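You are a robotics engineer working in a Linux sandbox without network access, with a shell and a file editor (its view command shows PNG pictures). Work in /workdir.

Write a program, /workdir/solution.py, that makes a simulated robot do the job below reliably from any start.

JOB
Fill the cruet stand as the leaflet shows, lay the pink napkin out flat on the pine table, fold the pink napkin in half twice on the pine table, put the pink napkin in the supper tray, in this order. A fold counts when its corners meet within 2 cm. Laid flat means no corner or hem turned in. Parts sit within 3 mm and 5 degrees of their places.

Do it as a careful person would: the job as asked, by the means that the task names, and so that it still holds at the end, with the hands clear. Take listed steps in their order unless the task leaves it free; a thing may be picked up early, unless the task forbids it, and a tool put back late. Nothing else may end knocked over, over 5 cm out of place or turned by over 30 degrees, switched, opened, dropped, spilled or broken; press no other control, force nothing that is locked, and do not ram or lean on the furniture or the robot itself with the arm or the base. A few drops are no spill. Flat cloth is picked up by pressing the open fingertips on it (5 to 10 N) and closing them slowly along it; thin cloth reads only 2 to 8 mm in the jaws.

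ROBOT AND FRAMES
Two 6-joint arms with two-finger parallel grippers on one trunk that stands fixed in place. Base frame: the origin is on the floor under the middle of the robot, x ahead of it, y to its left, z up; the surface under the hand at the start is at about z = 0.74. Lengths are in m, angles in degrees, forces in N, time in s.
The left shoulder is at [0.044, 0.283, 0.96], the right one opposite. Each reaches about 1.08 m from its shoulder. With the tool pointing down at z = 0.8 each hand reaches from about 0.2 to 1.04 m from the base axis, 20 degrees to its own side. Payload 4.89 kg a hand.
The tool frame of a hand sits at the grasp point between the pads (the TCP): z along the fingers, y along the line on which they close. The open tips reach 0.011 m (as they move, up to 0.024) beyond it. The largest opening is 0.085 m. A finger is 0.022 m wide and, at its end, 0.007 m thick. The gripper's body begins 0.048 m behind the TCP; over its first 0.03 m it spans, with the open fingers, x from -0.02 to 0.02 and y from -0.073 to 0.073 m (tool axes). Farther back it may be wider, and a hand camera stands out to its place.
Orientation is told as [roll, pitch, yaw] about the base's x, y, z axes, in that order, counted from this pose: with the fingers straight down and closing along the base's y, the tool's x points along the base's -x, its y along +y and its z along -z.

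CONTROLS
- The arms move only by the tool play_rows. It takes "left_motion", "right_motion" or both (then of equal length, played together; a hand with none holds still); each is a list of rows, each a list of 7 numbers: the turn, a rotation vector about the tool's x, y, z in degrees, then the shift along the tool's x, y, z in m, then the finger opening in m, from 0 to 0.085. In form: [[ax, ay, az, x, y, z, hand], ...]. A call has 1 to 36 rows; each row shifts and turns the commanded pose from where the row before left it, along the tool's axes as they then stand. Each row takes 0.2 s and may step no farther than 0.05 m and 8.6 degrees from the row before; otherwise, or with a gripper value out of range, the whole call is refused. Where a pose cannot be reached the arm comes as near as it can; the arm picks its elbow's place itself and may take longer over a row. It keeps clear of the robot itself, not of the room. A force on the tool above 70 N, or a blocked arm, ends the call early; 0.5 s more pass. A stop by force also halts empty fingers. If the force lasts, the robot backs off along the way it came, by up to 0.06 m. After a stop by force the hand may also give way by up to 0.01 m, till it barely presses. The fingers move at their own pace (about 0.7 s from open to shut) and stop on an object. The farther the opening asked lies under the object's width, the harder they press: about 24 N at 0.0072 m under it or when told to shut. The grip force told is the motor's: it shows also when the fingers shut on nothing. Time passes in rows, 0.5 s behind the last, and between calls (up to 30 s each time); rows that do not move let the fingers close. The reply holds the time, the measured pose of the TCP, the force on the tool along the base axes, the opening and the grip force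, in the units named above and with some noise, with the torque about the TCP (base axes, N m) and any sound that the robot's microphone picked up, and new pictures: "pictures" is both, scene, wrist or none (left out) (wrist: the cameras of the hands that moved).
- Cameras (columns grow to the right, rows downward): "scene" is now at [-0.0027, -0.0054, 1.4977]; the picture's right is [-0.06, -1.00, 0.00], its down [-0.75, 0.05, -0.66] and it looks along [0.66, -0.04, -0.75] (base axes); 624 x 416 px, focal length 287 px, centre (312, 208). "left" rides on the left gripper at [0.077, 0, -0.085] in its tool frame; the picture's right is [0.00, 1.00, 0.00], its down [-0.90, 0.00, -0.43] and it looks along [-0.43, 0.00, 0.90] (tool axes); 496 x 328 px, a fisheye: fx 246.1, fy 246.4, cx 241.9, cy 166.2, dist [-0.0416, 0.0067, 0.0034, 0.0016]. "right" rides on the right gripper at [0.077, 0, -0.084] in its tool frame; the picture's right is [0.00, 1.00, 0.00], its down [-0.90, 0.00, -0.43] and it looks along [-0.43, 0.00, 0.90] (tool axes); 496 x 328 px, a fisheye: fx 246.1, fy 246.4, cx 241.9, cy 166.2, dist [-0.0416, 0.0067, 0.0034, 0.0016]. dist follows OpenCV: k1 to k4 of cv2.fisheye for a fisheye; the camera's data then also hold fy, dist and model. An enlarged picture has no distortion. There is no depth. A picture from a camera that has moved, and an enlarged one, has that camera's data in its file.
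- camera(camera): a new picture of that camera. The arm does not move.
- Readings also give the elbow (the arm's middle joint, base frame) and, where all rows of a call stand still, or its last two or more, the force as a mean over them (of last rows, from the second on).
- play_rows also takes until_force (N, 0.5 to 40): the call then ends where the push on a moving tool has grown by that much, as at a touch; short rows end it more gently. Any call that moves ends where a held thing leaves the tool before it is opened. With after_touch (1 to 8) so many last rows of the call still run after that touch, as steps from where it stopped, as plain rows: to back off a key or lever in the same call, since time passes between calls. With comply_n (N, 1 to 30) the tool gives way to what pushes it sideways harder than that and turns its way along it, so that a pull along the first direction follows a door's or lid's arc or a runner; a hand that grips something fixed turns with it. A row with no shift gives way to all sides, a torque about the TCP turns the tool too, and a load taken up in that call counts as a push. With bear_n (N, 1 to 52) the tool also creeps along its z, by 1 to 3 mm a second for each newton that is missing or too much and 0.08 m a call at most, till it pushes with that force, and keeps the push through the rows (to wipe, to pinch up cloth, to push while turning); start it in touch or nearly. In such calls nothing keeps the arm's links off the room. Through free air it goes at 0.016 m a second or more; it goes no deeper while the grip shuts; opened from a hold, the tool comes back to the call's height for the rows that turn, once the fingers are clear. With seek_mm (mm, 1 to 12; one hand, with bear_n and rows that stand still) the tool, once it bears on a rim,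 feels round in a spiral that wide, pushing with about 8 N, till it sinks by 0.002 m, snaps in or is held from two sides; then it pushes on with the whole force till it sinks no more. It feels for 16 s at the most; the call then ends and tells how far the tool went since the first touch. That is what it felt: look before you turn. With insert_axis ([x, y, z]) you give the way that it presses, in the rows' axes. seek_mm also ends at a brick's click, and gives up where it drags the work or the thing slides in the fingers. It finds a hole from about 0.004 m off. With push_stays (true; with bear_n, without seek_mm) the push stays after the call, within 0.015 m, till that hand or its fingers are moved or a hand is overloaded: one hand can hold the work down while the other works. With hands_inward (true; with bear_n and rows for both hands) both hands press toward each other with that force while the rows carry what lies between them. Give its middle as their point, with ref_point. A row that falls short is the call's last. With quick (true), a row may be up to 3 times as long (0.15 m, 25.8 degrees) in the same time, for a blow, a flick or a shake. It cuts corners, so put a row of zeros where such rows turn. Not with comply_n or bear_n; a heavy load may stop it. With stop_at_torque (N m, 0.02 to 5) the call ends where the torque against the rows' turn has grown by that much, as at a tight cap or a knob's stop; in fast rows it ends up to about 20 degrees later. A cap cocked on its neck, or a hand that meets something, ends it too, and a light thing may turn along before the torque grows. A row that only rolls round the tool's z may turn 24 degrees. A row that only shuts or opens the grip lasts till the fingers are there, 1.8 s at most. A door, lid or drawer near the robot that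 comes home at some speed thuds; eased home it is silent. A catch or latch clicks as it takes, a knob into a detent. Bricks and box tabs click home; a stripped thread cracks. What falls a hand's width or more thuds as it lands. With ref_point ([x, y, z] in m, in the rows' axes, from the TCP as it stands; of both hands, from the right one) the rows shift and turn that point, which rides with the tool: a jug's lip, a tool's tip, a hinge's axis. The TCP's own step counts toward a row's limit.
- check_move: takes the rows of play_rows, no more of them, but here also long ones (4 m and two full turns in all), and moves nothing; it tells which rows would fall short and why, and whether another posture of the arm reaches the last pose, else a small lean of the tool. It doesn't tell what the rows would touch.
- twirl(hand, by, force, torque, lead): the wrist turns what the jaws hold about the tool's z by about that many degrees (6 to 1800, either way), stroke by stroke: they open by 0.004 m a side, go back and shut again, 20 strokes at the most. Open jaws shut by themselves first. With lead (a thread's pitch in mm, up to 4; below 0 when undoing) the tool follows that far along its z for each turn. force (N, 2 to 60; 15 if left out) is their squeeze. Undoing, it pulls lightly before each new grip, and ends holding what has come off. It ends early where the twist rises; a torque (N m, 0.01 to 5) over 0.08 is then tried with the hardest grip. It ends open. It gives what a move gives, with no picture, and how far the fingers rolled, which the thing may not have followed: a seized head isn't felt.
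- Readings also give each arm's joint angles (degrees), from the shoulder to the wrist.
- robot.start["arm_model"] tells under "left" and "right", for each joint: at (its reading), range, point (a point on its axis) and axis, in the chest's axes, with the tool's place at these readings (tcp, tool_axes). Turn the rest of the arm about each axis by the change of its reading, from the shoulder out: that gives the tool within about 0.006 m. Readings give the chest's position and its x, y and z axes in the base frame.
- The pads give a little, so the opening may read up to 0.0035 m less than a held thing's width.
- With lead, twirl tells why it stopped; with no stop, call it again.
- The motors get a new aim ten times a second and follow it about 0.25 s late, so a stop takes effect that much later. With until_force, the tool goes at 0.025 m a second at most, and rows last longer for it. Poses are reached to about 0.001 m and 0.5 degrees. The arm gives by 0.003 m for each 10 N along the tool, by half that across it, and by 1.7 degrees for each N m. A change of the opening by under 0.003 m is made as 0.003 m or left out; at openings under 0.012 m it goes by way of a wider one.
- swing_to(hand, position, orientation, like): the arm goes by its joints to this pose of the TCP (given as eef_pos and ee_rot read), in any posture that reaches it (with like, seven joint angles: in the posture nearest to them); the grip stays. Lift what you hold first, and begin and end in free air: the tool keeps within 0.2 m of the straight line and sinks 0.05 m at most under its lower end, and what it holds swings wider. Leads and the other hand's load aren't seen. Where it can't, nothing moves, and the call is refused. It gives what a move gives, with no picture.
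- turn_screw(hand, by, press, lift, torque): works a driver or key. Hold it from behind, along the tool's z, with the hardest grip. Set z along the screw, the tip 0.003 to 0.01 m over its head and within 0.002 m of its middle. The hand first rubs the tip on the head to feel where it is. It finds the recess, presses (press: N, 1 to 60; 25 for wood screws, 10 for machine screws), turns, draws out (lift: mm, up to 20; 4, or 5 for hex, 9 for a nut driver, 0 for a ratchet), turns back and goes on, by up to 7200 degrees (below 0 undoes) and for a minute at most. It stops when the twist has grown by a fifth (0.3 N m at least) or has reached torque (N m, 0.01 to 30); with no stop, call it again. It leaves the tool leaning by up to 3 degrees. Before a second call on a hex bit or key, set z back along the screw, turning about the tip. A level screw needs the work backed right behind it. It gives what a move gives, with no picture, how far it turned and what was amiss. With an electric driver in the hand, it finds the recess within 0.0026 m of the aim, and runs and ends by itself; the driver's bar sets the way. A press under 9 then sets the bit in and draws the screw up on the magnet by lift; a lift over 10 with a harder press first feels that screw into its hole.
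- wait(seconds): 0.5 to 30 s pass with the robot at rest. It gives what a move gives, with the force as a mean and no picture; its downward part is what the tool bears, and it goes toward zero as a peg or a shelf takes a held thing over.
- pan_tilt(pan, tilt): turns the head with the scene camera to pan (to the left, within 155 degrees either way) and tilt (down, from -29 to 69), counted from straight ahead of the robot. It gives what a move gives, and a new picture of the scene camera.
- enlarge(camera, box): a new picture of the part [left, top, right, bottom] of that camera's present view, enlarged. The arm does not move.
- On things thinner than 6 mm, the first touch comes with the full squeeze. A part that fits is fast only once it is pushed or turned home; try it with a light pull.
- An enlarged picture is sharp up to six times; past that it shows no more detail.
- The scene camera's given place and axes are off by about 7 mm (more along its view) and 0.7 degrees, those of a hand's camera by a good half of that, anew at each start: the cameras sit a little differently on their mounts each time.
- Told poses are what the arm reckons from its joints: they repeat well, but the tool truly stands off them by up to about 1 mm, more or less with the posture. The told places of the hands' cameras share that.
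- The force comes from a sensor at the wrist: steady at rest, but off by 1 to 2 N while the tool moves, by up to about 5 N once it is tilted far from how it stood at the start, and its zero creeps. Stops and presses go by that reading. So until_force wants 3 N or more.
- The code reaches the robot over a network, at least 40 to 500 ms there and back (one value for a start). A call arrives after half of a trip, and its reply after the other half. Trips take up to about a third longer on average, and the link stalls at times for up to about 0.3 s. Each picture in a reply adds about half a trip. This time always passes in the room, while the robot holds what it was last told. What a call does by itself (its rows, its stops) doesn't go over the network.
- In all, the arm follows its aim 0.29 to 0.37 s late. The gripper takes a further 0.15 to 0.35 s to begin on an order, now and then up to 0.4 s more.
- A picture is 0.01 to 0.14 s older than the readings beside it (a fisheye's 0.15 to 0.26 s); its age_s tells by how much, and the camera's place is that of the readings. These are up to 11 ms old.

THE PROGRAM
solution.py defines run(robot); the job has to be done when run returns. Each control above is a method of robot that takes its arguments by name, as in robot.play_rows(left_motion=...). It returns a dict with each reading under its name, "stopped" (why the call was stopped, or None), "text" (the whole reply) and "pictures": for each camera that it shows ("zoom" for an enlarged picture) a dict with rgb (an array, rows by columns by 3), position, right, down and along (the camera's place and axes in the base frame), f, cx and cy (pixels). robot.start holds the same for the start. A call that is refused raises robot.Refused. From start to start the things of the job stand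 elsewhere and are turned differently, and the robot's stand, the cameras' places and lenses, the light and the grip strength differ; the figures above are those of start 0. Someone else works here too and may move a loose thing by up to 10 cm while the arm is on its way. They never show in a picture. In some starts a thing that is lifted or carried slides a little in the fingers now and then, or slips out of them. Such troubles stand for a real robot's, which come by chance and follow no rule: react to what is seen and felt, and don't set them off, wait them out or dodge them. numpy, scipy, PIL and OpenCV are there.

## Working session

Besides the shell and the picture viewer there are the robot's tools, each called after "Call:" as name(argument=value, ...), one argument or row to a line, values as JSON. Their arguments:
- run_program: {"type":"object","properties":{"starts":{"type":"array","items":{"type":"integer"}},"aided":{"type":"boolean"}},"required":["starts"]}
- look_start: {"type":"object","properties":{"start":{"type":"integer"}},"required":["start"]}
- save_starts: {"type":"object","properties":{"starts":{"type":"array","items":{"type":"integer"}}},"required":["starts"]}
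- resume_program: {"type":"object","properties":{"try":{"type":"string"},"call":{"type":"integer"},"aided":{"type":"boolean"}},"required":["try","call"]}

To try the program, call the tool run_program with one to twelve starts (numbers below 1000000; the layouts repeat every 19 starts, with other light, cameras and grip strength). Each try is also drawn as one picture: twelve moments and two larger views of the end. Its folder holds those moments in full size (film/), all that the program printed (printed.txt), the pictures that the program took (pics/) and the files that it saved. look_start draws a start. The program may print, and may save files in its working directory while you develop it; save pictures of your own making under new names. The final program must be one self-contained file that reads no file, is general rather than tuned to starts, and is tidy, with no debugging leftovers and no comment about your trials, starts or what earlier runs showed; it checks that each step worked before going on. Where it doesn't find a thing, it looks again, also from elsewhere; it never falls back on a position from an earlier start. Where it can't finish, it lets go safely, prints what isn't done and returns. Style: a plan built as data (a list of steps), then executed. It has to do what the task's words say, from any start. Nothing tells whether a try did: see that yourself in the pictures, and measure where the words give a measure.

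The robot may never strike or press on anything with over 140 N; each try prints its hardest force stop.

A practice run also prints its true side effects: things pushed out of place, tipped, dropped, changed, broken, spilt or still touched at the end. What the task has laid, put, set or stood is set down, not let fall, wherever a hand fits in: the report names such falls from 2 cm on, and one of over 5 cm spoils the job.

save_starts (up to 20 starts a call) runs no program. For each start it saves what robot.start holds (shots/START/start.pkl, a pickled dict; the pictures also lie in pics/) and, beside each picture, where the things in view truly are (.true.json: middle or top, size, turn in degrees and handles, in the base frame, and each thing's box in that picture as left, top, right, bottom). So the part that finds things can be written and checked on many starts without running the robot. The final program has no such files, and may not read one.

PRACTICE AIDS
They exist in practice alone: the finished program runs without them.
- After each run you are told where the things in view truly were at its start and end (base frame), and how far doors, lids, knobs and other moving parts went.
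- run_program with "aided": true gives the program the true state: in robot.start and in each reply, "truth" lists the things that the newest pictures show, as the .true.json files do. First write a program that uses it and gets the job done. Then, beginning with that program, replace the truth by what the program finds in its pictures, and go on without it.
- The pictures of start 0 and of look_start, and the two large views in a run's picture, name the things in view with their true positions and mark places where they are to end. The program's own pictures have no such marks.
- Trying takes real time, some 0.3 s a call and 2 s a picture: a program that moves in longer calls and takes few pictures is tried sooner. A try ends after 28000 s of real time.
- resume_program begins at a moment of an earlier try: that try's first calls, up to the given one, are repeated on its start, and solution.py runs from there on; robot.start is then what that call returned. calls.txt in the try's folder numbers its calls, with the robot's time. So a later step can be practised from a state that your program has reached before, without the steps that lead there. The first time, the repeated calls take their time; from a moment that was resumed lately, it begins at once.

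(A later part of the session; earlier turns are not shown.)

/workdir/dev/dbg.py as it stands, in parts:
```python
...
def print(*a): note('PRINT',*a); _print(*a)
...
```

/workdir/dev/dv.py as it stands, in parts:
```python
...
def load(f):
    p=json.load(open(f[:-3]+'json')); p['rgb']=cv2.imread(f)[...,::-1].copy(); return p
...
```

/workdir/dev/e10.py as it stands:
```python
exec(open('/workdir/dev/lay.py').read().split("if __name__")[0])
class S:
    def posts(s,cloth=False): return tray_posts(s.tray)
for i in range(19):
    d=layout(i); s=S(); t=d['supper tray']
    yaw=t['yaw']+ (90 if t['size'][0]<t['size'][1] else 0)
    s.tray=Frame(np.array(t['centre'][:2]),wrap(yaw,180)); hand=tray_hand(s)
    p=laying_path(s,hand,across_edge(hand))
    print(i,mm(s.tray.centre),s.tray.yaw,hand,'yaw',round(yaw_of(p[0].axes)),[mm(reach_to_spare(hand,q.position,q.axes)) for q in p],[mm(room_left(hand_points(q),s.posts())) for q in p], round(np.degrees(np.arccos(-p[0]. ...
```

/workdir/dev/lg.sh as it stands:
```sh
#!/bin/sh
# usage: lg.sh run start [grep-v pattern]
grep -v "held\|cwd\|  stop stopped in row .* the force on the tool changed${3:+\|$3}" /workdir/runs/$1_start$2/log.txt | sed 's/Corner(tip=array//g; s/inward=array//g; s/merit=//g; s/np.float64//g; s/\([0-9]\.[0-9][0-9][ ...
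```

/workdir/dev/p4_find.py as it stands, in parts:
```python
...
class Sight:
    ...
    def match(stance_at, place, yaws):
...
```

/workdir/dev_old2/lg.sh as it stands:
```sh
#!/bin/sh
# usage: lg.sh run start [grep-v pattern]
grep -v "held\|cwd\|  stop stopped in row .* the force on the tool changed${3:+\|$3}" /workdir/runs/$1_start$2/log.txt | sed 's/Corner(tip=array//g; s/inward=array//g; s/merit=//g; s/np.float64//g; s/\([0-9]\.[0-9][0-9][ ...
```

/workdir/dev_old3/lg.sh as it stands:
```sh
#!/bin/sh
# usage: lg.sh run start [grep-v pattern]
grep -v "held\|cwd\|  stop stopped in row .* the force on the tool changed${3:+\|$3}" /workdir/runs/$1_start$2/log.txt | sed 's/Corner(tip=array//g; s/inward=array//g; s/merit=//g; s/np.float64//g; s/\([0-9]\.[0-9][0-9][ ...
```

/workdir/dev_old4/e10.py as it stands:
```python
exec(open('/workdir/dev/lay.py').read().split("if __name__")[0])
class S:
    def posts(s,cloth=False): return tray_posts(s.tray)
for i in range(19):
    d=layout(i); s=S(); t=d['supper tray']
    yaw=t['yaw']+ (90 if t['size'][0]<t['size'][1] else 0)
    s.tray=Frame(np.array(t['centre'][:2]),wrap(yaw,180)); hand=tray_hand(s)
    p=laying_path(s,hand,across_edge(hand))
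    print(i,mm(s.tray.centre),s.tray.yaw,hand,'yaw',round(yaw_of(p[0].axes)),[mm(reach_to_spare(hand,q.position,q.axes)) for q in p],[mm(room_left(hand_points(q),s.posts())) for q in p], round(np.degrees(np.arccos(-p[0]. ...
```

View /workdir/tmp/m.png

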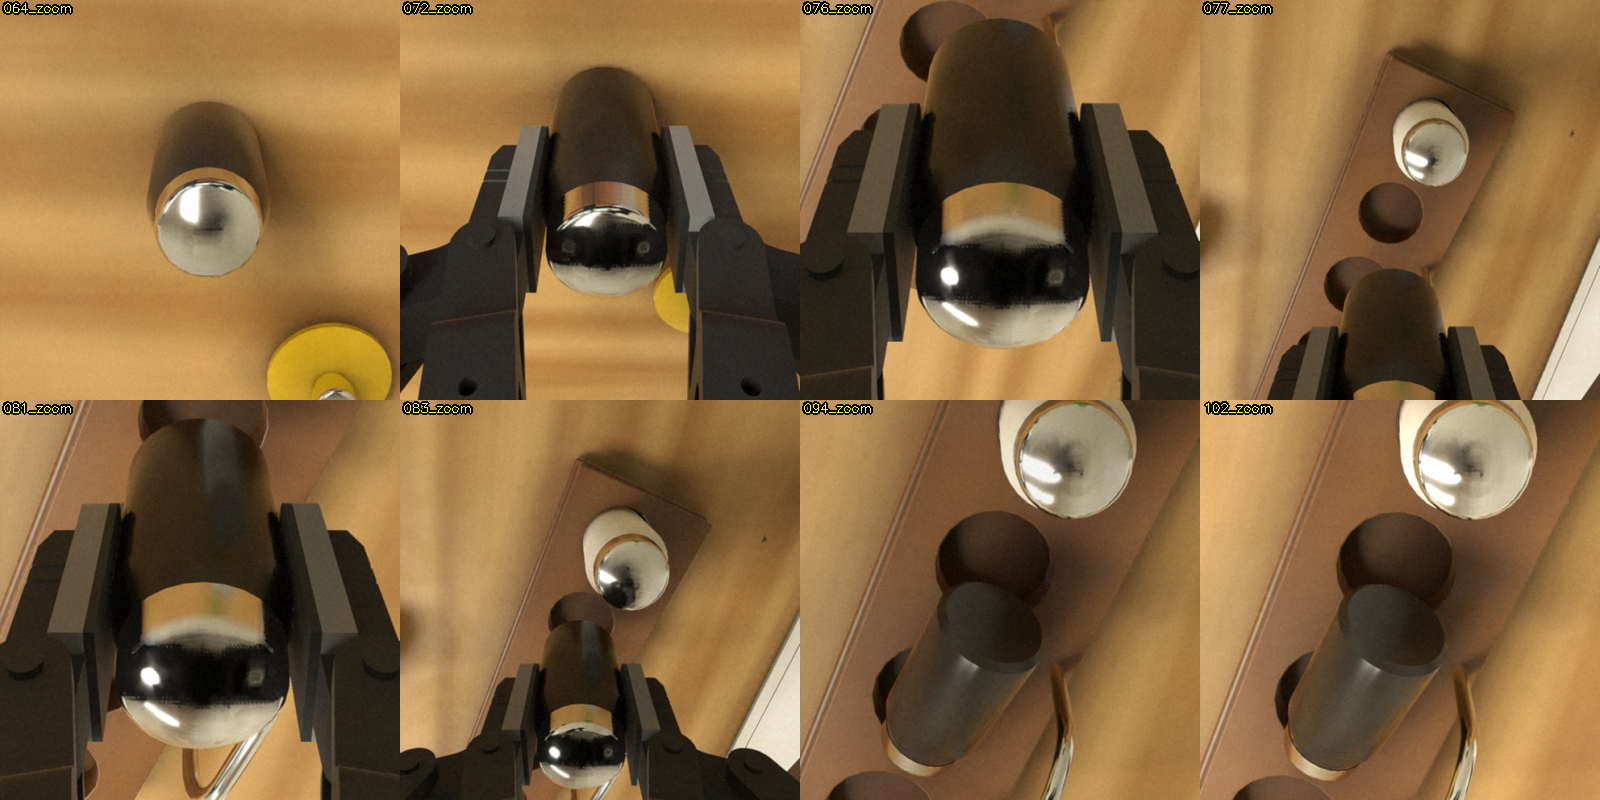

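```bash
cd /workdir; grep -h -B1 -A3 "SLID" runs/*/log.txt | grep "review\|down\|pushed\|SLID" | sed 's/\([0-9]\.[0-9][0-9][0-9]\)[0-9]*/\1/g; s/^\[[^]]*\]//' | grep -v SLID | head -50; grep -l SLID runs/*/log.txt; grep -n "class Edges" -A62 dev/p4_find.py; grep -n "def part_outline" -A28 dev/p4_find.py; sed -n 20,60p dev/p4_find.py
```

```text
 review oil bottle [ 2.042  0.737 -1.182] 0.763 best [ 2.042  0.737 -1.182] 0.763
 review oil bottle [ 0.119  -0.283 -0.136 ] 0.725 best [ 0.342 -0.633 -0.258] 0.734
 review pepper pot [ 0.225 -1.705 -1.238] 0.529 best [-2.671  8.275 -4.389] 0.691
 down pepper pot [0.000 0.000 0.002]
runs/046_start7/log.txt
runs/047_start5/log.txt
343:class Edges:
344-    """The colour edges of a picture, without those that the given solids hide."""
345-
346-    def __init__(self, view, solids=()):
347-        self.view = view
348-        colours = cv2.GaussianBlur(log_colours(view.rgb), (0, 0), 1.2)
349-        self.slopes = [np.ascontiguousarray(slope) for slope in np.gradient(colours, axis=(1, 0))]
350-        self.hidden = covered_by(view, solids)
351-
352-    def across(self, points, tangents):
353-        """The outline's pixels, its normals in the picture, and which of them can be seen."""
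354-        pixels = self.view.project(points)
355-        along = self.view.project(points + 1e-4 * tangents) - pixels
356-        normals = along[..., ::-1] * [1, -1] / np.maximum(np.linalg.norm(along, axis=-1, keepdims=True), 1e-9)
357-        return pixels, normals, self.view.shows(points, 5) & (sample(self.hidden, pixels) < 0.5)
358-
359-    def strength(self, pixels, normals):
360-        return np.linalg.norm(sum(sample(slope, pixels) * normals[..., i:i + 1] for i, slope in enumerate(self.slopes)), axis=-1)
361-
362-    def best_shift(self, outline, shifts):
363-        """The one of these shifts that lays the outline on the strongest edges."""
364-        points, tangents = outline
365-        _, normals, seen = self.across(points, tangents)
366-        if not seen.any():
367-            return np.zeros(3)
368-        strength = self.strength(self.view.project(points[seen] + shifts[:, None]), normals[seen])
369-        return shifts[np.argmax(np.sqrt(np.minimum(strength, 0.08)).mean(1))]
370-
371-    def fit(self, outline, start, freedom):
372-        """Draw outline(values) onto the nearest edges. Returns the values and the share that then lies on edges."""
373-        values = start = np.asarray(start, float)
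374-        scale = self.view.focal[0] / distance(self.view.position, outline(start)[0].mean(0))
375-        for reach in (0.003, 0.002, 0.0012, 0.001):
376-            pixels, normals, seen = self.across(*outline(values))
377-            if seen.sum() < 20:
378-                return start, 0.0
379-            steps = np.arange(-1, 1.001, 0.05) * max(reach * scale, 2.5)
380-            strength = self.strength(pixels[:, None] + steps[:, None] * normals[:, None], normals[:, None])
381-            peak = strength.argmax(1)
382-            target = pixels + steps[peak, None] * normals
383-            weight = seen * (peak > 0) * (peak < len(steps) - 1) * np.clip(strength.max(1) / 0.04, 0, 1)
384-            noise = max(0.0003 * scale, 0.5)
385-
386-            def misfit(trial):
387-                off = np.sum((self.view.project(outline(trial)[0]) - target) * normals, 1) / noise
388-                return np.concatenate([weight * off / np.sqrt(1 + np.abs(off)), 2 * (trial - start) / freedom])
389-
390-            values = least_squares(misfit, values, x_scale=freedom, max_nfev=8).x
391-        off = np.abs(np.sum((self.view.project(outline(values)[0]) - target) * normals, 1))
392-        return values, float(np.mean(((off < 2 * noise) & (weight > 0.3))[seen]))
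393-
394-
395-def shifts_within(reach, step):
396-    offsets = Grid.around((0, 0), reach, step).xy.reshape(-1, 2)
397-    return np.column_stack([offsets, np.zeros(len(offsets))])
398-
399-
400-def fit_part(edges, shape, foot, reach, sunk=0.0):
401-    """The foot of an upright part within reach of this one, and the share of its outline that is seen."""
402-
403-    def outline(xy):
404-        return part_outline(shape, np.append(xy, foot[2]), edges.view, sunk=sunk)
405-
290:def part_outline(shape, foot, view, lean=np.eye(3), sunk=0.0):
291-    """The edges that the view shows of a part with its foot at this point, so far sunk into a hole."""
292-    eye = lean.T @ (view.position - foot)
293-    front = heading(eye)
294-    pieces = [ring([0, 0, height], radius, front + np.linspace(-half, half, 30, endpoint=half < 180))
295-              for radius, height, half in shape.rims]
296-    (radius, low), (_, high) = shape.profile[:2]
297-    if shape is not LID:
298-        aside = np.degrees(np.arccos(min(radius / np.linalg.norm(eye[:2]), 1.0)))
299-        for angle in (front - aside, front + aside):
300-            side = radius * direction(angle)
301-            pieces.append(line([*side, low + 0.004], [*side, high - 0.004], 12))
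302-    points, tangents = joined(pieces)
303-    shown = points[:, 2] >= sunk
304-    return foot + points[shown] @ lean.T, tangents[shown] @ lean.T
305-
306-
307-def part_solids(shape, foot, lean=np.eye(3), oversize=0.002, sunk=0.0):
308-    """The part as convex sets of points, without what is sunk into a hole."""
309-    rings = [ring([0, 0, max(height, sunk)], radius + oversize, np.arange(0, 360, 30))[0] for radius, height in shape.profile]
310-    return [foot + np.vstack(pair) @ lean.T for pair in zip(rings, rings[1:])]
311-
312-
313-def hole_of(stand, name):
314-    return stand.to_base([PARTS[name].hole, HOLE_ROW])
315-
316-
317-def foot_in(stand, name):
318-    return at_height(hole_of(stand, name), PARTS[name].seat)
# tips: how high over the part's foot the fingertips take it; held: its width there.
Shape = namedtuple("Shape", "profile rims tips held")
SHAKER = Shape([(0.016, 0.0), (0.016, 0.048), (0.0135, 0.054), (0.0124, 0.067)],
               [(0.016, 0.0, 75), (0.0135, 0.0536, 70), (0.0124, 0.061, 180)], 0.026, 0.032)
BOTTLE = Shape([(0.018, 0.0), (0.018, 0.049), (0.0095, 0.068), (0.0095, 0.080), (0.0092, 0.098)],
               [(0.018, 0.0, 75), (0.018, 0.049, 110), (0.0095, 0.080, 60), (0.0092, 0.090, 180)], 0.066, 0.019)
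POT = Shape([(0.02, 0.0), (0.02, 0.0415)], [(0.02, 0.0, 70), (0.02, 0.0415, 180), (0.017, 0.0415, 180)], 0.018, 0.04)
LID = Shape([(0.021, 0.006), (0.021, 0.009), (0.007, 0.012), (0.007, 0.026)],
            [(0.021, 0.008, 180), (0.007, 0.024, 180)], 0.0135, 0.014)

# hole: along the stand from its middle, left to right with the handle at the back, as on the leaflet;
# seat: the height of the part's foot there.
Part = namedtuple("Part", "shape colour hole seat")
STAND_TOP, HOLE_FLOOR = 0.02, 0.008
PARTS = {
    "salt pot": Part(SHAKER, "white", -0.098, HOLE_FLOOR),
    "pepper pot": Part(SHAKER, "black", -0.053, HOLE_FLOOR),
    "vinegar bottle": Part(BOTTLE, "brown", -0.005, HOLE_FLOOR),
    "oil bottle": Part(BOTTLE, "green", 0.045, HOLE_FLOOR),
    "mustard pot": Part(POT, "yellow", 0.096, HOLE_FLOOR),
    "mustard lid": Part(LID, "yellow", 0.096, HOLE_FLOOR + 0.036),
}
STAND_HALF, HOLE_ROW, HOLE_PLAY = np.array([0.123, 0.034]), -0.0035, 0.001
HANDLE_ROW, HANDLE_HALF, HANDLE_TOP = 0.027, 0.031, 0.078
TABLE_HALF = np.array([0.35, 0.65])
TRAY_HALF, TRAY_FLOOR, TRAY_RIM = np.array([0.15, 0.12]), 0.004, 0.018
LEAFLET_HALF, LEAFLET_TOP, LEAFLET_LEAN = 0.21, 0.27, 0.35


class Stance(namedtuple("Stance", "foot axes", defaults=(np.eye(3),))):
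    """Where a part's foot is and how the part is turned; its third axis runs from the foot to the top."""

    @classmethod
    def fallen(cls, shape, frame):
        """Lying along the frame, with the middle of its body at the frame's centre."""
        radius, length = shape.profile[1]
        axes = turn_about([0, 0, 1], frame.yaw) @ turn_about([0, 1, 0], 90)
        return cls(at_height(frame.centre, radius) - axes[:, 2] * length / 2, axes)

    def lies(self):
        return self.axes[2, 2] < 0.5
```

```bash
cd /workdir; python3 - <<'EOF'
import re,glob,numpy as np
num=lambda s:[float(x) for x in re.findall(r'-?\d+\.?\d*(?:e-?\d+)?',s)]
n=0
for f in sorted(glob.glob('runs/*/log.txt')):
    rev=[]
    for l in open(f):
        m=re.match(r'\[(\d+) [^]]*\] (review|down|pushed|sought|grip) (\w+ \w+) (.*)',l)
        if not m: continue
        if m[2]=='grip': rev=[]
        elif m[2]=='review': rev.append(np.round(num(m[4]),1).tolist())
        else:
            v=num(m[4]); n+=m[2]=='down'
            if len(v)>=3 and (abs(v[2])>0.0017 or m[2]!='down') or any(abs(r[1])>2 or abs(r[2])>2 or (len(r)>7 and r[7]>r[3]+0.05) for r in rev): print(f[5:-8],m[1],m[2],m[3],np.round(np.array(v[:3])*1000,1),rev)
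print(n)
EOF
```

```text
007_start6 48 down salt pot [ 9.e+03 -2.e-01  5.e-01] [[-0.0, 0.4, 3.9, 0.7], [-0.3, 0.8, 4.1, 0.7]]
042_start0 162 down mustard lid [ 8.e+03 -5.e-01 -1.e-01] [[0.7, -3.7, -1.3, 0.7], [0.7, -1.3, -2.2, 0.9]]
042_start1 114 down oil bottle [ 8.e+03  2.e-01 -5.e-01] [[0.9, 3.5, -0.5, 0.7], [0.2, 1.3, 1.0, 0.7]]
042_start16 66 down pepper pot [1.1e+04 1.0e-01 8.0e-01] [[0.5, -2.4, -0.6, 0.6], [1.0, -2.4, -1.0, 0.6]]
042_start7 42 down salt pot [ 9.e+03  2.e-01 -2.e-01] [[1.2, -1.4, -0.8, 0.9], [1.2, 2.4, -0.9, 0.9]]
046_start0 93 down vinegar bottle [ 1.1 -0.4 -0.8] [[-0.1, 0.4, -0.6, 0.9, -0.2, 0.5, -0.5, 0.9], [-0.2, 0.2, -0.4, 0.8, -0.1, 0.1, -0.5, 0.9]]
046_start0 143 down mustard pot [ 0.7 -1.1  6.5] [[-1.5, 0.9, -0.3, 1.0, -1.5, 0.9, -0.3, 1.0], [-1.4, 0.8, -0.4, 0.9, -1.4, 0.8, -0.4, 0.9]]
046_start0 144 pushed mustard pot [0.4 0.  5. ] [[-1.5, 0.9, -0.3, 1.0, -1.5, 0.9, -0.3, 1.0], [-1.4, 0.8, -0.4, 0.9, -1.4, 0.8, -0.4, 0.9]]
046_start0 169 down mustard lid [-0.1  0.4 -0.8] [[0.4, -1.0, 0.4, 0.7, 0.4, -1.0, 0.4, 0.7], [0.7, -1.9, 1.6, 0.5, 0.9, -2.9, 8.7, 0.6]]
046_start1 168 down mustard lid [ 0.2  0.1 -0.3] [[1.4, -0.7, -0.8, 0.7, 1.4, -0.7, -0.8, 0.7], [0.9, -0.9, -0.2, 0.6, 0.4, -0.3, -0.9, 0.7]]
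046_start12 68 down pepper pot [ 0.5 -0.  -0.1] [[1.0, -1.1, -1.1, 0.8, -5.1, 4.3, 7.0, 0.8], [1.1, -1.6, -1.2, 0.8, 1.2, -1.7, -1.3, 0.9]]
046_start12 168 down mustard lid [-0.  0. -1.] [[0.2, -0.6, 0.7, 0.7, 0.5, -1.0, -1.6, 0.8], [0.2, -0.5, 1.2, 0.7, 0.2, -0.5, 1.2, 0.7]]
046_start16 68 down pepper pot [0.4 0.3 0. ] [[0.7, -1.9, -0.9, 0.8, 0.7, -1.8, -0.8, 0.8], [0.8, -2.2, -1.0, 0.8, 0.8, -2.2, -1.0, 0.8]]
046_start16 93 down vinegar bottle [0.7 0.9 1.8] [[0.1, 0.3, -0.1, 0.8, -0.0, 0.4, -0.1, 0.8], [-0.4, 0.6, 2.2, 0.5, -1.4, 0.9, -1.9, 0.6]]
046_start16 134 down oil bottle [ 0.3 -0.6  3.4] [[0.1, 3.3, -0.2, 0.9, -0.5, 4.4, 0.1, 0.9], [1.2, 0.9, -0.7, 0.9, 1.2, 0.9, -0.7, 0.9]]
046_start16 135 pushed oil bottle [ 0.6 -0.7  3.4] [[0.1, 3.3, -0.2, 0.9, -0.5, 4.4, 0.1, 0.9], [1.2, 0.9, -0.7, 0.9, 1.2, 0.9, -0.7, 0.9]]
046_start16 185 down mustard lid [-0.2 -0.6 -0.7] [[0.4, -1.9, 1.3, 0.9, 0.4, -1.9, 1.3, 0.9], [0.4, -1.6, 2.1, 0.9, 0.4, -1.6, 2.1, 0.9]]
046_start5 68 down pepper pot [ 0.1 -0.6  0.1] [[0.3, -0.8, -1.0, 0.7, 0.3, -0.8, -1.0, 0.7], [0.5, -1.4, -1.3, 0.6, -2.5, 8.5, -4.4, 0.7]]
046_start7 43 down salt pot [ 0.2 -0.9  3.4] [[1.3, -1.5, -1.0, 0.9, 1.3, -1.5, -1.0, 0.9], [1.2, 2.2, -0.9, 0.9, 1.2, 2.2, -0.9, 0.9]]
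046_start7 44 pushed salt pot [ 0.3 -0.9  3.4] [[1.3, -1.5, -1.0, 0.9, 1.3, -1.5, -1.0, 0.9], [1.2, 2.2, -0.9, 0.9, 1.2, 2.2, -0.9, 0.9]]
046_start7 69 down pepper pot [ 0.1  0.3 10.1] [[0.4, -1.2, -1.0, 0.5, -1.0, 6.5, -4.6, 0.7], [0.5, -1.5, -1.1, 0.9, 0.5, -1.5, -1.1, 0.9]]
046_start7 70 sought pepper pot [2.8 2.4 0.1] [[0.4, -1.2, -1.0, 0.5, -1.0, 6.5, -4.6, 0.7], [0.5, -1.5, -1.1, 0.9, 0.5, -1.5, -1.1, 0.9]]
046_start7 120 down oil bottle [ 0.2 -0.6  3.2] [[2.0, 0.7, -1.2, 0.8, 2.0, 0.7, -1.2, 0.8], [0.1, -0.3, -0.1, 0.7, 0.3, -0.6, -0.3, 0.7]]
046_start7 121 pushed oil bottle [ 0.3 -0.7  3.2] [[2.0, 0.7, -1.2, 0.8, 2.0, 0.7, -1.2, 0.8], [0.1, -0.3, -0.1, 0.7, 0.3, -0.6, -0.3, 0.7]]
047_start0 168 down mustard lid [-0.5  0.1 -1.2] [[0.2, -0.6, -2.0, 0.8, 0.2, -0.6, -2.0, 0.8], [0.6, -1.6, -0.9, 0.6, 0.4, -1.0, -3.1, 0.7]]
047_start1 118 down oil bottle [-0.2 -0.2  2.2] [[0.1, 1.5, -0.7, 0.9, 0.1, 1.5, -0.7, 0.9], [1.1, 0.2, -1.2, 0.9, 1.1, 0.2, -1.2, 0.9]]
047_start1 119 pushed oil bottle [ 0.1 -0.1  2.2] [[0.1, 1.5, -0.7, 0.9, 0.1, 1.5, -0.7, 0.9], [1.1, 0.2, -1.2, 0.9, 1.1, 0.2, -1.2, 0.9]]
047_start1 169 down mustard lid [-0.  -0.2 -1.1] [[0.5, -0.6, -0.9, 0.5, 0.1, -1.6, 8.9, 0.7], [0.6, -0.5, -0.5, 0.6, 0.2, 0.1, -1.2, 0.7]]
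047_start12 68 down pepper pot [ 0.1 -0.4 -0.5] [[1.1, -1.7, -1.2, 0.8, 1.1, -1.7, -1.2, 0.8], [0.6, -2.1, -1.2, 0.9, 0.6, -2.1, -1.1, 0.9]]
047_start16 68 down pepper pot [ 0.6 -0.   1.9] [[0.7, 0.0, -0.8, 0.9, 0.7, -0.0, -0.9, 0.9], [0.7, -0.5, -0.8, 0.8, 0.7, -0.5, -0.9, 0.8]]
047_start17 68 down pepper pot [-0.2  0.4  0.1] [[0.4, -1.2, -0.9, 0.6, 0.6, -1.5, -1.1, 0.7], [0.3, -0.8, -0.9, 0.6, -2.7, 9.8, -4.0, 0.7]]
047_start17 143 down mustard pot [ 0.4  0.2 -0.1] [[-0.4, 0.4, -0.7, 0.9, -0.3, 0.3, -0.8, 1.0], [-0.6, 0.3, -0.5, 0.9, -0.6, 0.4, -0.4, 1.0]]
047_start17 168 down mustard lid [ 0.9 -0.1 -0.7] [[-0.3, -0.9, 2.2, 0.7, 0.2, -1.2, -1.7, 0.8], [-0.1, -1.2, 2.5, 0.7, -0.1, -1.2, 2.5, 0.7]]
047_start5 68 down pepper pot [0.8 0.7 2.3] [[0.2, -1.3, -1.0, 0.5, -2.5, 8.1, -4.3, 0.7], [0.2, -1.7, -1.2, 0.5, -2.7, 8.3, -4.4, 0.7]]
047_start5 69 pushed pepper pot [0.8 0.6 2.3] [[0.2, -1.3, -1.0, 0.5, -2.5, 8.1, -4.3, 0.7], [0.2, -1.7, -1.2, 0.5, -2.7, 8.3, -4.4, 0.7]]
114
```

```bash
cd /workdir; for s in 0 1 16 17; do echo == $s;  W=170 dev/lg.sh 047 $s | awk '/STEP make room/{f=1} f' | grep -v "  find\|  stand \|shape? [12]\|corner seen\|  tray 0\|  lean [0-9]*$\|STEP fold\|STEP lay" | awk '{k=$3; if(k=="CLOTH"){ if(p==$5 $7)next; p=$5 $7; if($5<0.6 && prev=="front")next}; prev=k; print}' | sed 's/tips .*//; s/^\[[0-9]* [0-9]*s\]//' | grep -v "TRUE landed\|TRUE turned\|TRUE hanging\|TRUE laid" | cut -c1-150; done
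```

```text
== 0
 STEP make room for the napkin
   bed Frame(centre=array([ 0.451 ,-0.160]),yaw=(0.230)) 0.019 [ 0.000 -0.12  ]
   tray slid Frame(centre=array([ 0.729,-0.495]),yaw=-15.0) Frame(centre=array([ 0.726 ,-0.507]),yaw=-15.0)
 CLOTH area 0.318 open 0.27 top 0.797 [[669,0,1],[736,-101,1],[603,-222,1],[529,-84,1]] gaps [121,232,163,180,208,157]
   shape? 0 [165,81,187,306] [34,57] 76
   front [[539,-110],[606,-210]] 0.120 0
   pair (([ 0.527,-0.083]),([ 0.921,-0.387]),0.752),([ 0.607,-0.225]),([0.707,0.706]),0.405))
   pinch left 0.046 2
 CLOTH area 0.244 open 0.35 top 0.798 [[672,3,1],[736,-100,1],[590,-223,1],[542,3,16]] gaps [121,240,131,191,220,232]
   pinch right 0.046 1.5
   taut 0.191
 CLOTH area 0.839 open 0.75 top 0.767 [[555,38,1],[508,-269,1],[752,-287,1],[746,-56,1]] gaps [311,380,213,245,319,231]
   shape? 0 [309,277,270,240] [3,18] 11
   front [[552,11],[511,-242]] 0.256 0
 CLOTH area 0.677 open 0.75 top 0.767 [[555,38,1],[508,-269,1],[752,-287,1],[746,-56,1]] gaps [311,380,213,245,319,231]
   beside 0
   TRUE scooped -30 0 [[441,-8,29],[441,-308,29],[671,-294,5],[633,-65,1]] gaps [300,368,202,232,311,232] top 0.769 
   taut 0.263
 CLOTH area 1.083 open 1 top 0.751 [[783,1,1],[786,-312,1],[468,-313,1],[471,-12,11]] gaps [313,445,312,318,435,301]
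   shape? 0 [309,314,310,313] [3,10] 12
   shape? 0 [309,314,310,313] [3,10] 12
   TRUE scooped -30 0 [[746,0,1],[744,-314,1],[433,-304,22],[451,-11,27]] gaps [314,437,296,312,422,294] top 0.767 
   bites [0.026 0.027] 0.058
   lean 30 gaps [0.     0.000]
 CLOTH area 0.553 open 0.51 top 0.751 [[692,2,1],[690,-312,1],[688,-305,11],[686,-4,2]] gaps [314,307,9,12,308,301]
   top stripe 0.059 0.058 [314,165,312,151]
   TRUE scooped -30 0 [[743,-238,1],[441,-234,28],[442,-231,29],[737,-233,2]] gaps [303,302,8,3,297,296] top 0.77 
   bites [0.029 0.029] 0.057
   lean 30 gaps [0.    0.004]
 CLOTH area 0.273 open 0.25 top 0.759 [[689,-238,1],[685,-241,7],[687,-238,2],[686,-232,1]] gaps [8,2,7,6,11,6]
   top stripe 0.058 0.057 [158,152,156,156]
 STEP turn the napkin's open corner to the table's edge
   corner 0.238 -0.081 0.05 0.029
 CLOTH area 0.222 open 0.25 top 0.759 [[689,-238,1],[685,-241,7],[687,-238,2],[686,-232,1]] gaps [8,2,7,6,11,6]
   beside 0
   TRUE slid [[428,-113,-3],[429,-108,4],[430,-112,-1],[435,-115,-1]] gaps [9,3,8,6,10,6] top 0.758 
 STEP put the tray back,if it was moved aside
   tray slid Frame(centre=array([ 0.721,-0.399]),yaw=-15.0) Frame(centre=array([ 0.725,-0.387]),yaw=-15.0)
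 STEP put the napkin in the tray
 CLOTH area 0.112 open 0.27 top 0.758 [[428,-113,-3],[429,-108,4],[430,-112,-1],[435,-115,-1]] gaps [9,3,8,6,10,6]
   in tray [-234,191] [-173,-128]
 CLOTH area 0.287 open 0.27 top 0.758 [[428,-113,-3],[429,-108,4],[430,-112,-1],[435,-115,-1]] gaps [9,3,8,6,10,6]
   corner -0.021 0.047 0.04 0.029
   TRUE scooped -40 0 [[438,-113,26],[436,-109,30],[438,-113,27],[442,-114,21]] gaps [6,1,6,5,12,7] top 0.77 
 CLOTH area 0.294 open 0.26 top 0.764 [[628,-455,5],[629,-449,8],[631,-453,6],[635,-452,6]] gaps [7,4,8,5,7,4]
   in tray [7,5] [48,37]
 PRINT The job is done.
 END
== 1
 STEP make room for the napkin
   bed Frame(centre=array([ 0.449,-0.    ]),yaw=(0.035)) 0.06 [0. 0.]
 CLOTH area 0.321 open 0.26 top 0.798 [[666,43,1],[752,-42,1],[634,-139,1],[548,-72,1]] gaps [121,185,165,153,206,109]
   shape? 0 [242,201,147,120] [34,45] 61
   front [[693,65],[563,-51]] 0.174 0
   pair (([0.663,0.046]),([0.963,0.266]),0.484),([ 0.546,-0.074]),([0.992,0.121]),0.821))
   pinch right 0.046 1.9
 CLOTH area 0.263 open 0.3 top 0.798 [[663,47,0],[747,-41,1],[644,-184,1],[566,-171,15]] gaps [122,232,239,176,223,80]
   pinch left 0.046 2.9
   taut 0.234
 CLOTH area 0.786 open 0.67 top 0.772 [[738,120,2],[576,157,14],[537,-144,1],[732,-131,15]] gaps [167,332,251,304,328,196]
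   shape? 0 [318,249,252,252] [8,22] 21
   front [[568,133],[537,-117]] 0.252 0
 CLOTH area 0.644 open 0.67 top 0.772 [[738,120,2],[576,157,14],[537,-144,1],[732,-131,15]] gaps [167,332,251,304,328,196]
   beside 1.2e-05
   TRUE scooped -30 0 [[609,136,5],[441,152,27],[440,-146,29],[622,-125,15]] gaps [170,330,262,298,331,184] top 0.77 
   taut 0.265
 CLOTH area 1.096 open 0.98 top 0.747 [[463,159,1],[778,158,1],[779,-154,1],[465,-146,6]] gaps [315,445,305,312,436,314]
   shape? 0 [311,314,312,317] [3,9] 8
   shape? 0 [311,314,312,317] [3,9] 8
   TRUE scooped -30 0 [[436,152,20],[746,148,1],[740,-165,1],[438,-148,30]] gaps [311,440,300,313,428,304] top 0.77 
   bites [0.023 0.030] 0.078
   lean 45 gaps [0.017 0.001]
   lean 45 gaps [0.    0.001]
 CLOTH area 0.555 open 0.49 top 0.753 [[690,146,13],[690,150,1],[687,-164,1],[683,-160,2]] gaps [13,310,306,314,310,6]
   top stripe 0.078 0.078 [317,157,313,158]
 CLOTH area 0.556 open 0.49 top 0.753 [[690,146,13],[690,150,1],[687,-164,1],[683,-160,2]] gaps [13,310,306,314,310,6]
   TRUE scooped -30 0 [[734,-76,13],[738,-76,1],[437,-75,29],[437,-69,31]] gaps [13,297,298,302,303,6] top 0.773 
   bites [0.031 0.032] 0.059
   lean 45 gaps [0. 0.]
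 CLOTH area 0.280 open 0.26 top 0.754 [[682,-80,6],[683,-80,1],[683,-79,7],[685,-73,7]] gaps [5,2,8,6,9,6]
   top stripe 0.061 0.059 [160,154,158,158]
 STEP turn the napkin's open corner to the table's edge
   corner 0.236 -0.082 -0.04 0.030
 CLOTH area 0.228 open 0.26 top 0.754 [[682,-80,6],[683,-80,1],[683,-79,7],[685,-73,7]] gaps [5,2,8,6,9,6]
   beside 0
   TRUE slid [[428,-38,4],[433,-38,-11],[428,-39,5],[431,-45,6]] gaps [16,1,8,17,18,7] top 0.754 
 STEP put the tray back,if it was moved aside
 STEP put the napkin in the tray
 CLOTH area 0.027 open 0.26 top 0.754 [[428,-38,4],[433,-38,-11],[428,-39,5],[431,-45,6]] gaps [16,1,8,17,18,7]
   in tray [-82,267] [20,-166]
 CLOTH area 0.287 open 0.26 top 0.754 [[428,-38,4],[433,-38,-11],[428,-39,5],[431,-45,6]] gaps [16,1,8,17,18,7]
   corner -0.024 -0.041 -0.04 0.030
   TRUE scooped -40 0 [[436,-38,27],[437,-39,25],[434,-39,31],[438,-44,26]] gaps [2,5,6,7,5,8] top 0.771 
 PRINT Could not put the napkin in the tray: the right hand fell short.
 STEP put the napkin in the tray
 CLOTH area 0.298 open 0.26 top 0.759 [[567,-460,10],[565,-463,5],[566,-457,14],[572,-460,13]] gaps [6,5,6,11,11,7]
   in tray [8,-3] [56,36]
 PRINT The job is done.
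 END
== 16
 STEP make room for the napkin
   bed Frame(centre=array([ 0.4   ,-0.160]),yaw=(0.098)) 0.022 [ 0.000 -0.09  ]
   tray slid Frame(centre=array([ 0.756,-0.526]),yaw=-21.0) Frame(centre=array([ 0.752,-0.532 ]),yaw=-21.0)
 CLOTH area 0.315 open 0.26 top 0.802 [[632,-26,1],[720,-87,1],[625,-215,1],[511,-124,1]] gaps [107,189,156,159,212,146]
   shape? 0 [168,102,137,235] [28,41] 18
   front [[529,-145],[629,-221]] 0.126 0
   pair (([ 0.630,-0.015 ]),([ 0.968 ,-0.250]),0.583),([ 0.509,-0.123]),([ 0.996,-0.079]),0.858))
   pinch right 0.046 2.1
 CLOTH area 0.258 open 0.3 top 0.805 [[624,-22,1],[717,-99,1],[639,-246,1],[528,-230,16]] gaps [121,225,230,166,230,113]
   pinch left 0.046 2.1
   taut 0.227
 CLOTH area 0.817 open 0.72 top 0.774 [[686,-19,1],[496,-10,1],[489,-320,1],[697,-295,15]] gaps [190,360,277,310,349,210]
   shape? 0 [313,256,267,247] [6,19] 9
   front [[492,-37],[489,-291]] 0.254 0
 CLOTH area 0.631 open 0.72 top 0.774 [[686,-19,1],[496,-10,1],[489,-320,1],[697,-295,15]] gaps [190,360,277,310,349,210]
   beside 0
   TRUE scooped -30 10 [[579,-7,1],[392,-11,25],[389,-310,29],[588,-305,14]] gaps [189,359,298,299,354,200] top 0.769 
   taut 0.266
 CLOTH area 1.101 open 0.99 top 0.749 [[418,-4,3],[732,-4,1],[731,-317,1],[418,-309,9]] gaps [314,443,305,313,438,313]
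   shape? 0 [313,311,314,319] [2,9] 9
   shape? 0 [313,311,314,319] [2,10] 9
   TRUE scooped -30 10 [[390,-11,26],[692,-6,1],[690,-322,1],[392,-308,32]] gaps [303,433,297,316,427,300] top 0.772 
   bites [0.028 0.030] 0.078
   lean 45 gaps [0.018 0.001]
   lean 45 gaps [0.020 0.000]
 CLOTH area 0.558 open 0.51 top 0.75 [[636,-10,8],[638,-6,2],[639,-320,1],[636,-314,2]] gaps [7,310,304,314,308,7]
   top stripe 0.077 0.078 [318,156,315,159]
   TRUE scooped -30 5 [[690,-233,9],[693,-236,2],[392,-238,25],[393,-235,23]] gaps [8,298,297,302,301,4] top 0.768 
   bites [0.031 0.028] 0.061
   lean 45 gaps [0.     0.000]
 CLOTH area 0.283 open 0.26 top 0.756 [[632,-241,4],[634,-244,2],[631,-243,8],[629,-240,6]] gaps [4,5,4,7,8,4]
   top stripe 0.062 0.061 [159,161,156,158]
 STEP turn the napkin's open corner to the table's edge
   corner 0.238 -0.085 -0.04 0.030
 CLOTH area 0.222 open 0.26 top 0.756 [[632,-241,4],[634,-244,2],[631,-243,8],[629,-240,6]] gaps [4,5,4,7,8,4]
   beside 0
   TRUE slid [[381,-199,3],[377,-198,-2],[380,-195,7],[383,-196,6]] gaps [6,6,5,10,10,3] top 0.756 
 STEP put the tray back,if it was moved aside
   tray slid Frame(centre=array([ 0.752,-0.446]),yaw=-24.0) Frame(centre=array([ 0.752,-0.442]),yaw=-21.0)
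 STEP put the napkin in the tray
 CLOTH area 0.123 open 0.27 top 0.756 [[381,-199,3],[377,-198,-2],[380,-195,7],[383,-196,6]] gaps [6,6,5,10,10,3]
   in tray [-295,112] [-204,-60]
 CLOTH area 0.287 open 0.27 top 0.756 [[381,-199,3],[377,-198,-2],[380,-195,7],[383,-196,6]] gaps [6,6,5,10,10,3]
   corner -0.022 -0.038 -0.04 0.030
   TRUE scooped -40 5 [[388,-198,25],[386,-198,26],[387,-195,28],[390,-196,24]] gaps [2,4,3,4,5,5] top 0.768 
 CLOTH area 0.302 open 0.27 top 0.758 [[653,-484,13],[649,-487,5],[655,-479,13],[657,-480,12]] gaps [9,5,6,13,13,2]
   in tray [8,-2] [50,37]
 PRINT The job is done.
 END
== 17
 STEP make room for the napkin
   bed Frame(centre=array([ 0.401 ,-0.150]),yaw=(0.178)) 0.023 [ 0.000 -0.12  ]
   tray slid Frame(centre=array([ 0.67  ,-0.447]),yaw=3.0) Frame(centre=array([ 0.666,-0.463]),yaw=3.0)
 CLOTH area 0.36 open 0.3 top 0.806 [[611,80,1],[649,-48,1],[505,-126,1],[445,18,1]] gaps [134,232,177,164,214,156]
 CLOTH area 0.359 open 0.3 top 0.806 [[611,80,1],[649,-48,1],[505,-126,1],[445,18,1]] gaps [134,232,177,164,214,156]
   shape? 0 [221,233,144,193] [36,51] 85
   front [[448,-17],[488,-117]] 0.108 0
   pair (([0.609 ,0.081]),([ 0.634,-0.772]),0.633),([0.443,0.019 ]),([ 0.747 ,-0.664]),0.635))
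   pinch right 0.046 2
 CLOTH area 0.144 open 0.26 top 0.803 [[627,89,1],[650,-43,1],[531,-160,1],[472,-113,14]] gaps [134,267,255,167,192,77]
   pinch left 0.046 1.6
   taut 0.228
 CLOTH area 0.937 open 0.83 top 0.762 [[692,-3,2],[448,-24,1],[485,-338,1],[701,-271,3]] gaps [245,394,268,316,354,226]
   shape? 0 [319,282,299,262] [6,27] 13
   front [[448,-50],[480,-308]] 0.256 0
   beside 0
   TRUE scooped -30 10 [[626,0,2],[393,0,25],[389,-305,29],[604,-273,3]] gaps [234,387,274,305,346,219] top 0.769 
   taut 0.264
 CLOTH area 1.099 open 1 top 0.748 [[421,-1,1],[734,5,6],[738,-309,1],[423,-307,8]] gaps [313,442,306,314,441,315]
   shape? 0 [313,311,313,317] [2,7] 9
   shape? 0 [313,311,314,317] [2,7] 9
   TRUE scooped -30 10 [[390,-5,26],[692,3,5],[693,-311,1],[395,-302,31]] gaps [303,431,297,314,427,300] top 0.771 
   bites [0.027 0.028] 0.077
   lean 45 gaps [0. 0.]
 CLOTH area 0.559 open 0.51 top 0.75 [[635,1,3],[639,3,2],[640,-310,1],[640,-304,1]] gaps [5,311,305,313,307,6]
   top stripe 0.078 0.077 [317,159,313,158]
   TRUE scooped -30 0 [[691,-223,3],[693,-227,2],[391,-222,27],[392,-222,27]] gaps [5,301,300,303,302,1] top 0.769 
   bites [0.031 0.031] 0.061
   lean 45 gaps [0. 0.]
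 CLOTH area 0.278 open 0.25 top 0.754 [[636,-224,2],[637,-228,1],[634,-227,6],[633,-225,5]] gaps [4,5,4,6,6,2]
   top stripe 0.061 0.061 [158,157,156,158]
 STEP turn the napkin's open corner to the table's edge
   corner 0.237 -0.075 0.06 0.029
 CLOTH area 0.221 open 0.25 top 0.754 [[636,-224,2],[637,-228,1],[634,-227,6],[633,-225,5]] gaps [4,5,4,6,6,2]
   beside 0
   TRUE slid [[379,-90,1],[375,-88,-2],[378,-86,6],[380,-87,4]] gaps [5,6,4,9,8,3] top 0.754 
 STEP put the tray back,if it was moved aside
   tray slid Frame(centre=array([ 0.666 ,-0.367]),yaw=3.0) Frame(centre=array([ 0.666 ,-0.343]),yaw=3.0)
 PRINT Could not put the tray back,if it was moved aside: the tray has not followed the fingers.
 STEP put the tray back,if it was moved aside
   tray slid Frame(centre=array([ 0.666 ,-0.343]),yaw=-3.0) Frame(centre=array([ 0.666 ,-0.343]),yaw=3.0)
 STEP put the napkin in the tray
 CLOTH area 0.154 open 0.27 top 0.754 [[379,-90,1],[375,-88,-2],[378,-86,6],[380,-87,4]] gaps [5,6,4,9,8,3]
   in tray [-187,213] [-130,-136]
 CLOTH area 0.282 open 0.27 top 0.754 [[379,-90,1],[375,-88,-2],[378,-86,6],[380,-87,4]] gaps [5,6,4,9,8,3]
   corner -0.024 0.061 0.08 0.029
   TRUE scooped -40 0 [[386,-90,27],[386,-89,27],[385,-87,30],[387,-87,27]] gaps [1,4,3,4,2,4] top 0.77 
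 CLOTH area 0.289 open 0.26 top 0.758 [[588,-417,6],[585,-418,5],[584,-411,11],[588,-413,10]] gaps [3,9,6,9,8,5]
   in tray [6,1] [51,38]
 PRINT The job is done.
 END
```

```bash
cd /workdir; tail -22 runs/047_start1/moves.txt | grep -v enlarge | cut -c1-200; grep "TRUE hanging\|TRUE laid\|Could" runs/047_start1/log.txt | cut -c1-200; python3 dev/e10.py 2>&1 | head -20
```

```text
328 t486.5 play_rows right_motion=16 R [0.4496, -0.0409, 0.8266] [-40.0, -0.3, 89.8] F[0.3, 1.8, 0.4] w0.0851 g0.1 
329 t488.5 play_rows right_motion=6 R [0.4531, -0.0416, 0.7313] [-39.8, 0.3, 90.2] F[0.0, 1.6, 0.4] w0.0851 g0.2 
330 t492.4 play_rows right_motion=16 R [0.4392, -0.042, 0.7676] [-39.9, 0.2, 90.3] F[1.2, 1.6, 0.2] w0.0077 g0.2 
331 t494.1 play_rows right_motion=5 R [0.4367, -0.0417, 0.7666] [-40.5, 0.1, 90.2] F[1.8, 1.6, 4.1] w0.0032 g30.3 
333 t497.4 play_rows right_motion=12 R [0.529, -0.041, 0.9946] [-0.1, -0.1, 90.3] F[-0.3, 0.1, -1.5] w0.0032 g30.0 
334 t500.9 play_rows right_motion=14 R [0.7399, -0.2701, 0.994] [-0.1, 0.2, 138.2] F[-0.6, 0.2, -0.6] w0.0032 g30.7 
337 t507.5 play_rows right_motion=27 R [0.5789, -0.4493, 0.7794] [-40.2, 0.1, 138.1] F[0.5, 1.0, 0.2] w0.0032 g29.9 
339 t509.0 play_rows right_motion=1 R [0.5789, -0.4493, 0.7794] [-40.1, 0.1, 138.1] F[0.7, 0.9, 0.0] w0.028 g0.1 
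340 t510.3 play_rows right_motion=3 R [0.5707, -0.4591, 0.7964] [-40.2, 0.1, 138.0] F[0.6, 0.6, -0.7] w0.028 g0.1 
341 t512.1 play_rows left_motion=5 right_motion=5 L [0.5285, 0.3804, 0.96] [0.3, -0.2, -44.9] F[0.9, 0.6, 0.6] w0.024 g0.1 R [0.5707, -0.4583, 0.9007] [0.3, 0.1, 137.7] F[-0.3, -0.4, -1.0] w0.028 g0.1
342 t518.1 play_rows left_motion=26 right_motion=26 L [0.3997, 0.5395, 1.0994] [0.2, -0.2, 0.1] F[0.7, 0.4, 0.4] w0.024 g0.0 R [0.4009, -0.5377, 1.1013] [-0.2, 0.0, -0.1] F[0.1, 0.3, -0.8] w0.028 g0.1
[336 1179s sim501]   TRUE hanging [[737, -267, 253], [738, -269, 253], [738, -267, 258], [742, -271, 253]] gaps [2, 5, 6, 5, 4, 8] top 0.998 tips [[529, 380, 195], [740, -270, 230]]
[338 1217s sim508]   TRUE laid [[577, -446, 38], [578, -447, 38], [575, -448, 43], [581, -450, 39]] gaps [1, 6, 6, 6, 4, 7] top 0.783 tips [[529, 380, 195], [589, -438, 21]]
[340 1228s sim510] PRINT Could not put the napkin in the tray: the right hand fell short.
0 [721, -388] -16.0 right yaw 119 [76, 173, 315, 228, 193] [60, 60, 60, 49, 13] 0
1 [634, -378] 1.0 right yaw 136 [173, 263, 263, 185, 163] [60, 60, 60, 49, 13] 0
2 [681, -297] 17.0 right yaw 152 [134, 215, 324, 268, 253] [60, 60, 60, 49, 13] 0
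3 [765, -349] 18.0 right yaw 153 [75, 147, 242, 306, 321] [60, 60, 60, 49, 13] 0
4 [707, -247] -9.0 right yaw 126 [64, 163, 310, 226, 188] [60, 60, 60, 49, 13] 0
5 [573, -448] -5.0 right yaw 130 [231, 301, 202, 130, 111] [60, 60, 60, 49, 13] 0
6 [627, -288] 23.0 right yaw 158 [187, 266, 283, 234, 223] [60, 60, 60, 49, 13] 0
7 [787, -400] 1.0 right yaw 136 [36, 120, 237, 325, 316] [60, 60, 60, 49, 13] 0
8 [732, -380] -17.0 right yaw 118 [64, 161, 305, 236, 200] [60, 60, 60, 49, 13] 0
9 [772, -305] 9.0 right yaw 144 [43, 126, 243, 330, 312] [60, 60, 60, 49, 13] 0
10 [736, -369] 21.0 right yaw 156 [112, 180, 268, 322, 332] [60, 60, 60, 49, 13] 0
Traceback (most recent call last):
  File "/workdir/dev/e10.py", line 7, in <module>
    s.tray=Frame(np.array(t['centre'][:2]),wrap(yaw,180)); hand=tray_hand(s)
                          ~^^^^^^^^^^
KeyError: 'centre'
```

```bash
cd /workdir; grep -n "^33[6-9]\|^34[01]" runs/047_start1/calls.txt | cut -c1-400; sed -n 1,12p runs/047_start1/moves.txt | cut -c1-600; python3 - <<'EOF'
import json,glob
fs=sorted(glob.glob('/workdir/runs/047_start1/pics/*.json'))[-12:]
for f in fs[:1]: print(f, list(json.load(open(f))))
import pickle
s=pickle.load(open('/workdir/shots/1/start.pkl','rb'))
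print(s['arm_model']['right'])
EOF
```

```text
336:336 501.4 s enlarge
337:337 507.5 s play_rows
338:338 507.6 s enlarge
339:339 509.0 s play_rows
340:340 510.3 s play_rows
341:341 512.1 s play_rows
1 t1.6 play_rows left_motion=1 right_motion=1 L [0.599, 0.3675, 1.0601] [0.0, 0.0, 0.0] F[-0.2, 0.1, -0.1] w0.0851 g0.0 R [0.5285, -0.1876, 0.9965] [0.0, 0.0, -0.1] F[0.0, 0.1, -0.2] w0.0851 g0.1 
clock: 1.6
left_eef_pos: [0.599, 0.3675, 1.0601]
left_ee_rot: [0.0, 0.0, 0.0]
left_contact_force: [-0.2, 0.1, -0.1]
left_mean force: [-0.12, 0.11, -0.21]
left_moment: [-0.02, -0.03, 0.01]
left_gripper_width: 0.0851
left_grip_force: 0.0
left_joint angles: [-8.8, 5.5, 0.0, 96.4, 101.9, 90.0, -8.8]
left_elbow: [0.1021, 0.4189, 1.3831]
right_eef_pos: [0.5285, -0.1876, 0.9965]
/workdir/runs/047_start1/pics/366_zoom.json ['position', 'right', 'down', 'along', 'f', 'cx', 'cy', 'age_s']
{'at': [11.53, 5.56, 0.0, 106.07, 111.59, 89.99, 11.58], 'range': [[-170.0, 170.0], [-95.0, 112.0], [0.0, 0.0], [2.0, 164.0], [-66.0, 273.0], [-170.0, 170.0], [-175.0, 175.0]], 'point': [[0.06, -0.42, 0.0], [0.0324, -0.2848, 0.0], [0.0324, -0.2848, 0.0], [0.0989, -0.4049, 0.423], [0.456, -0.3321, 0.2785], [0.4306, -0.2077, 0.2785], [0.5285, -0.1877, 0.1784]], 'axis': [[0.0, 0.0, 1.0], [-0.1998, 0.9798, 0.0], [0.0, 0.0, 0.0], [-0.1998, 0.9798, 0.0], [0.1998, -0.9798, 0.0], [-0.9798, -0.1998, 0.0007], [-0.0007, 0.0001, -1.0]], 'slides': [False, False, False, False, False, False, False], 'tcp': [0.5284, -0.1876, 0.0364], 'tool_axes': [[-1.0, 0.0009, 0.0007], [0.0009, 1.0, 0.0001], [-0.0007, 0.0001, -1.0]]}
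```

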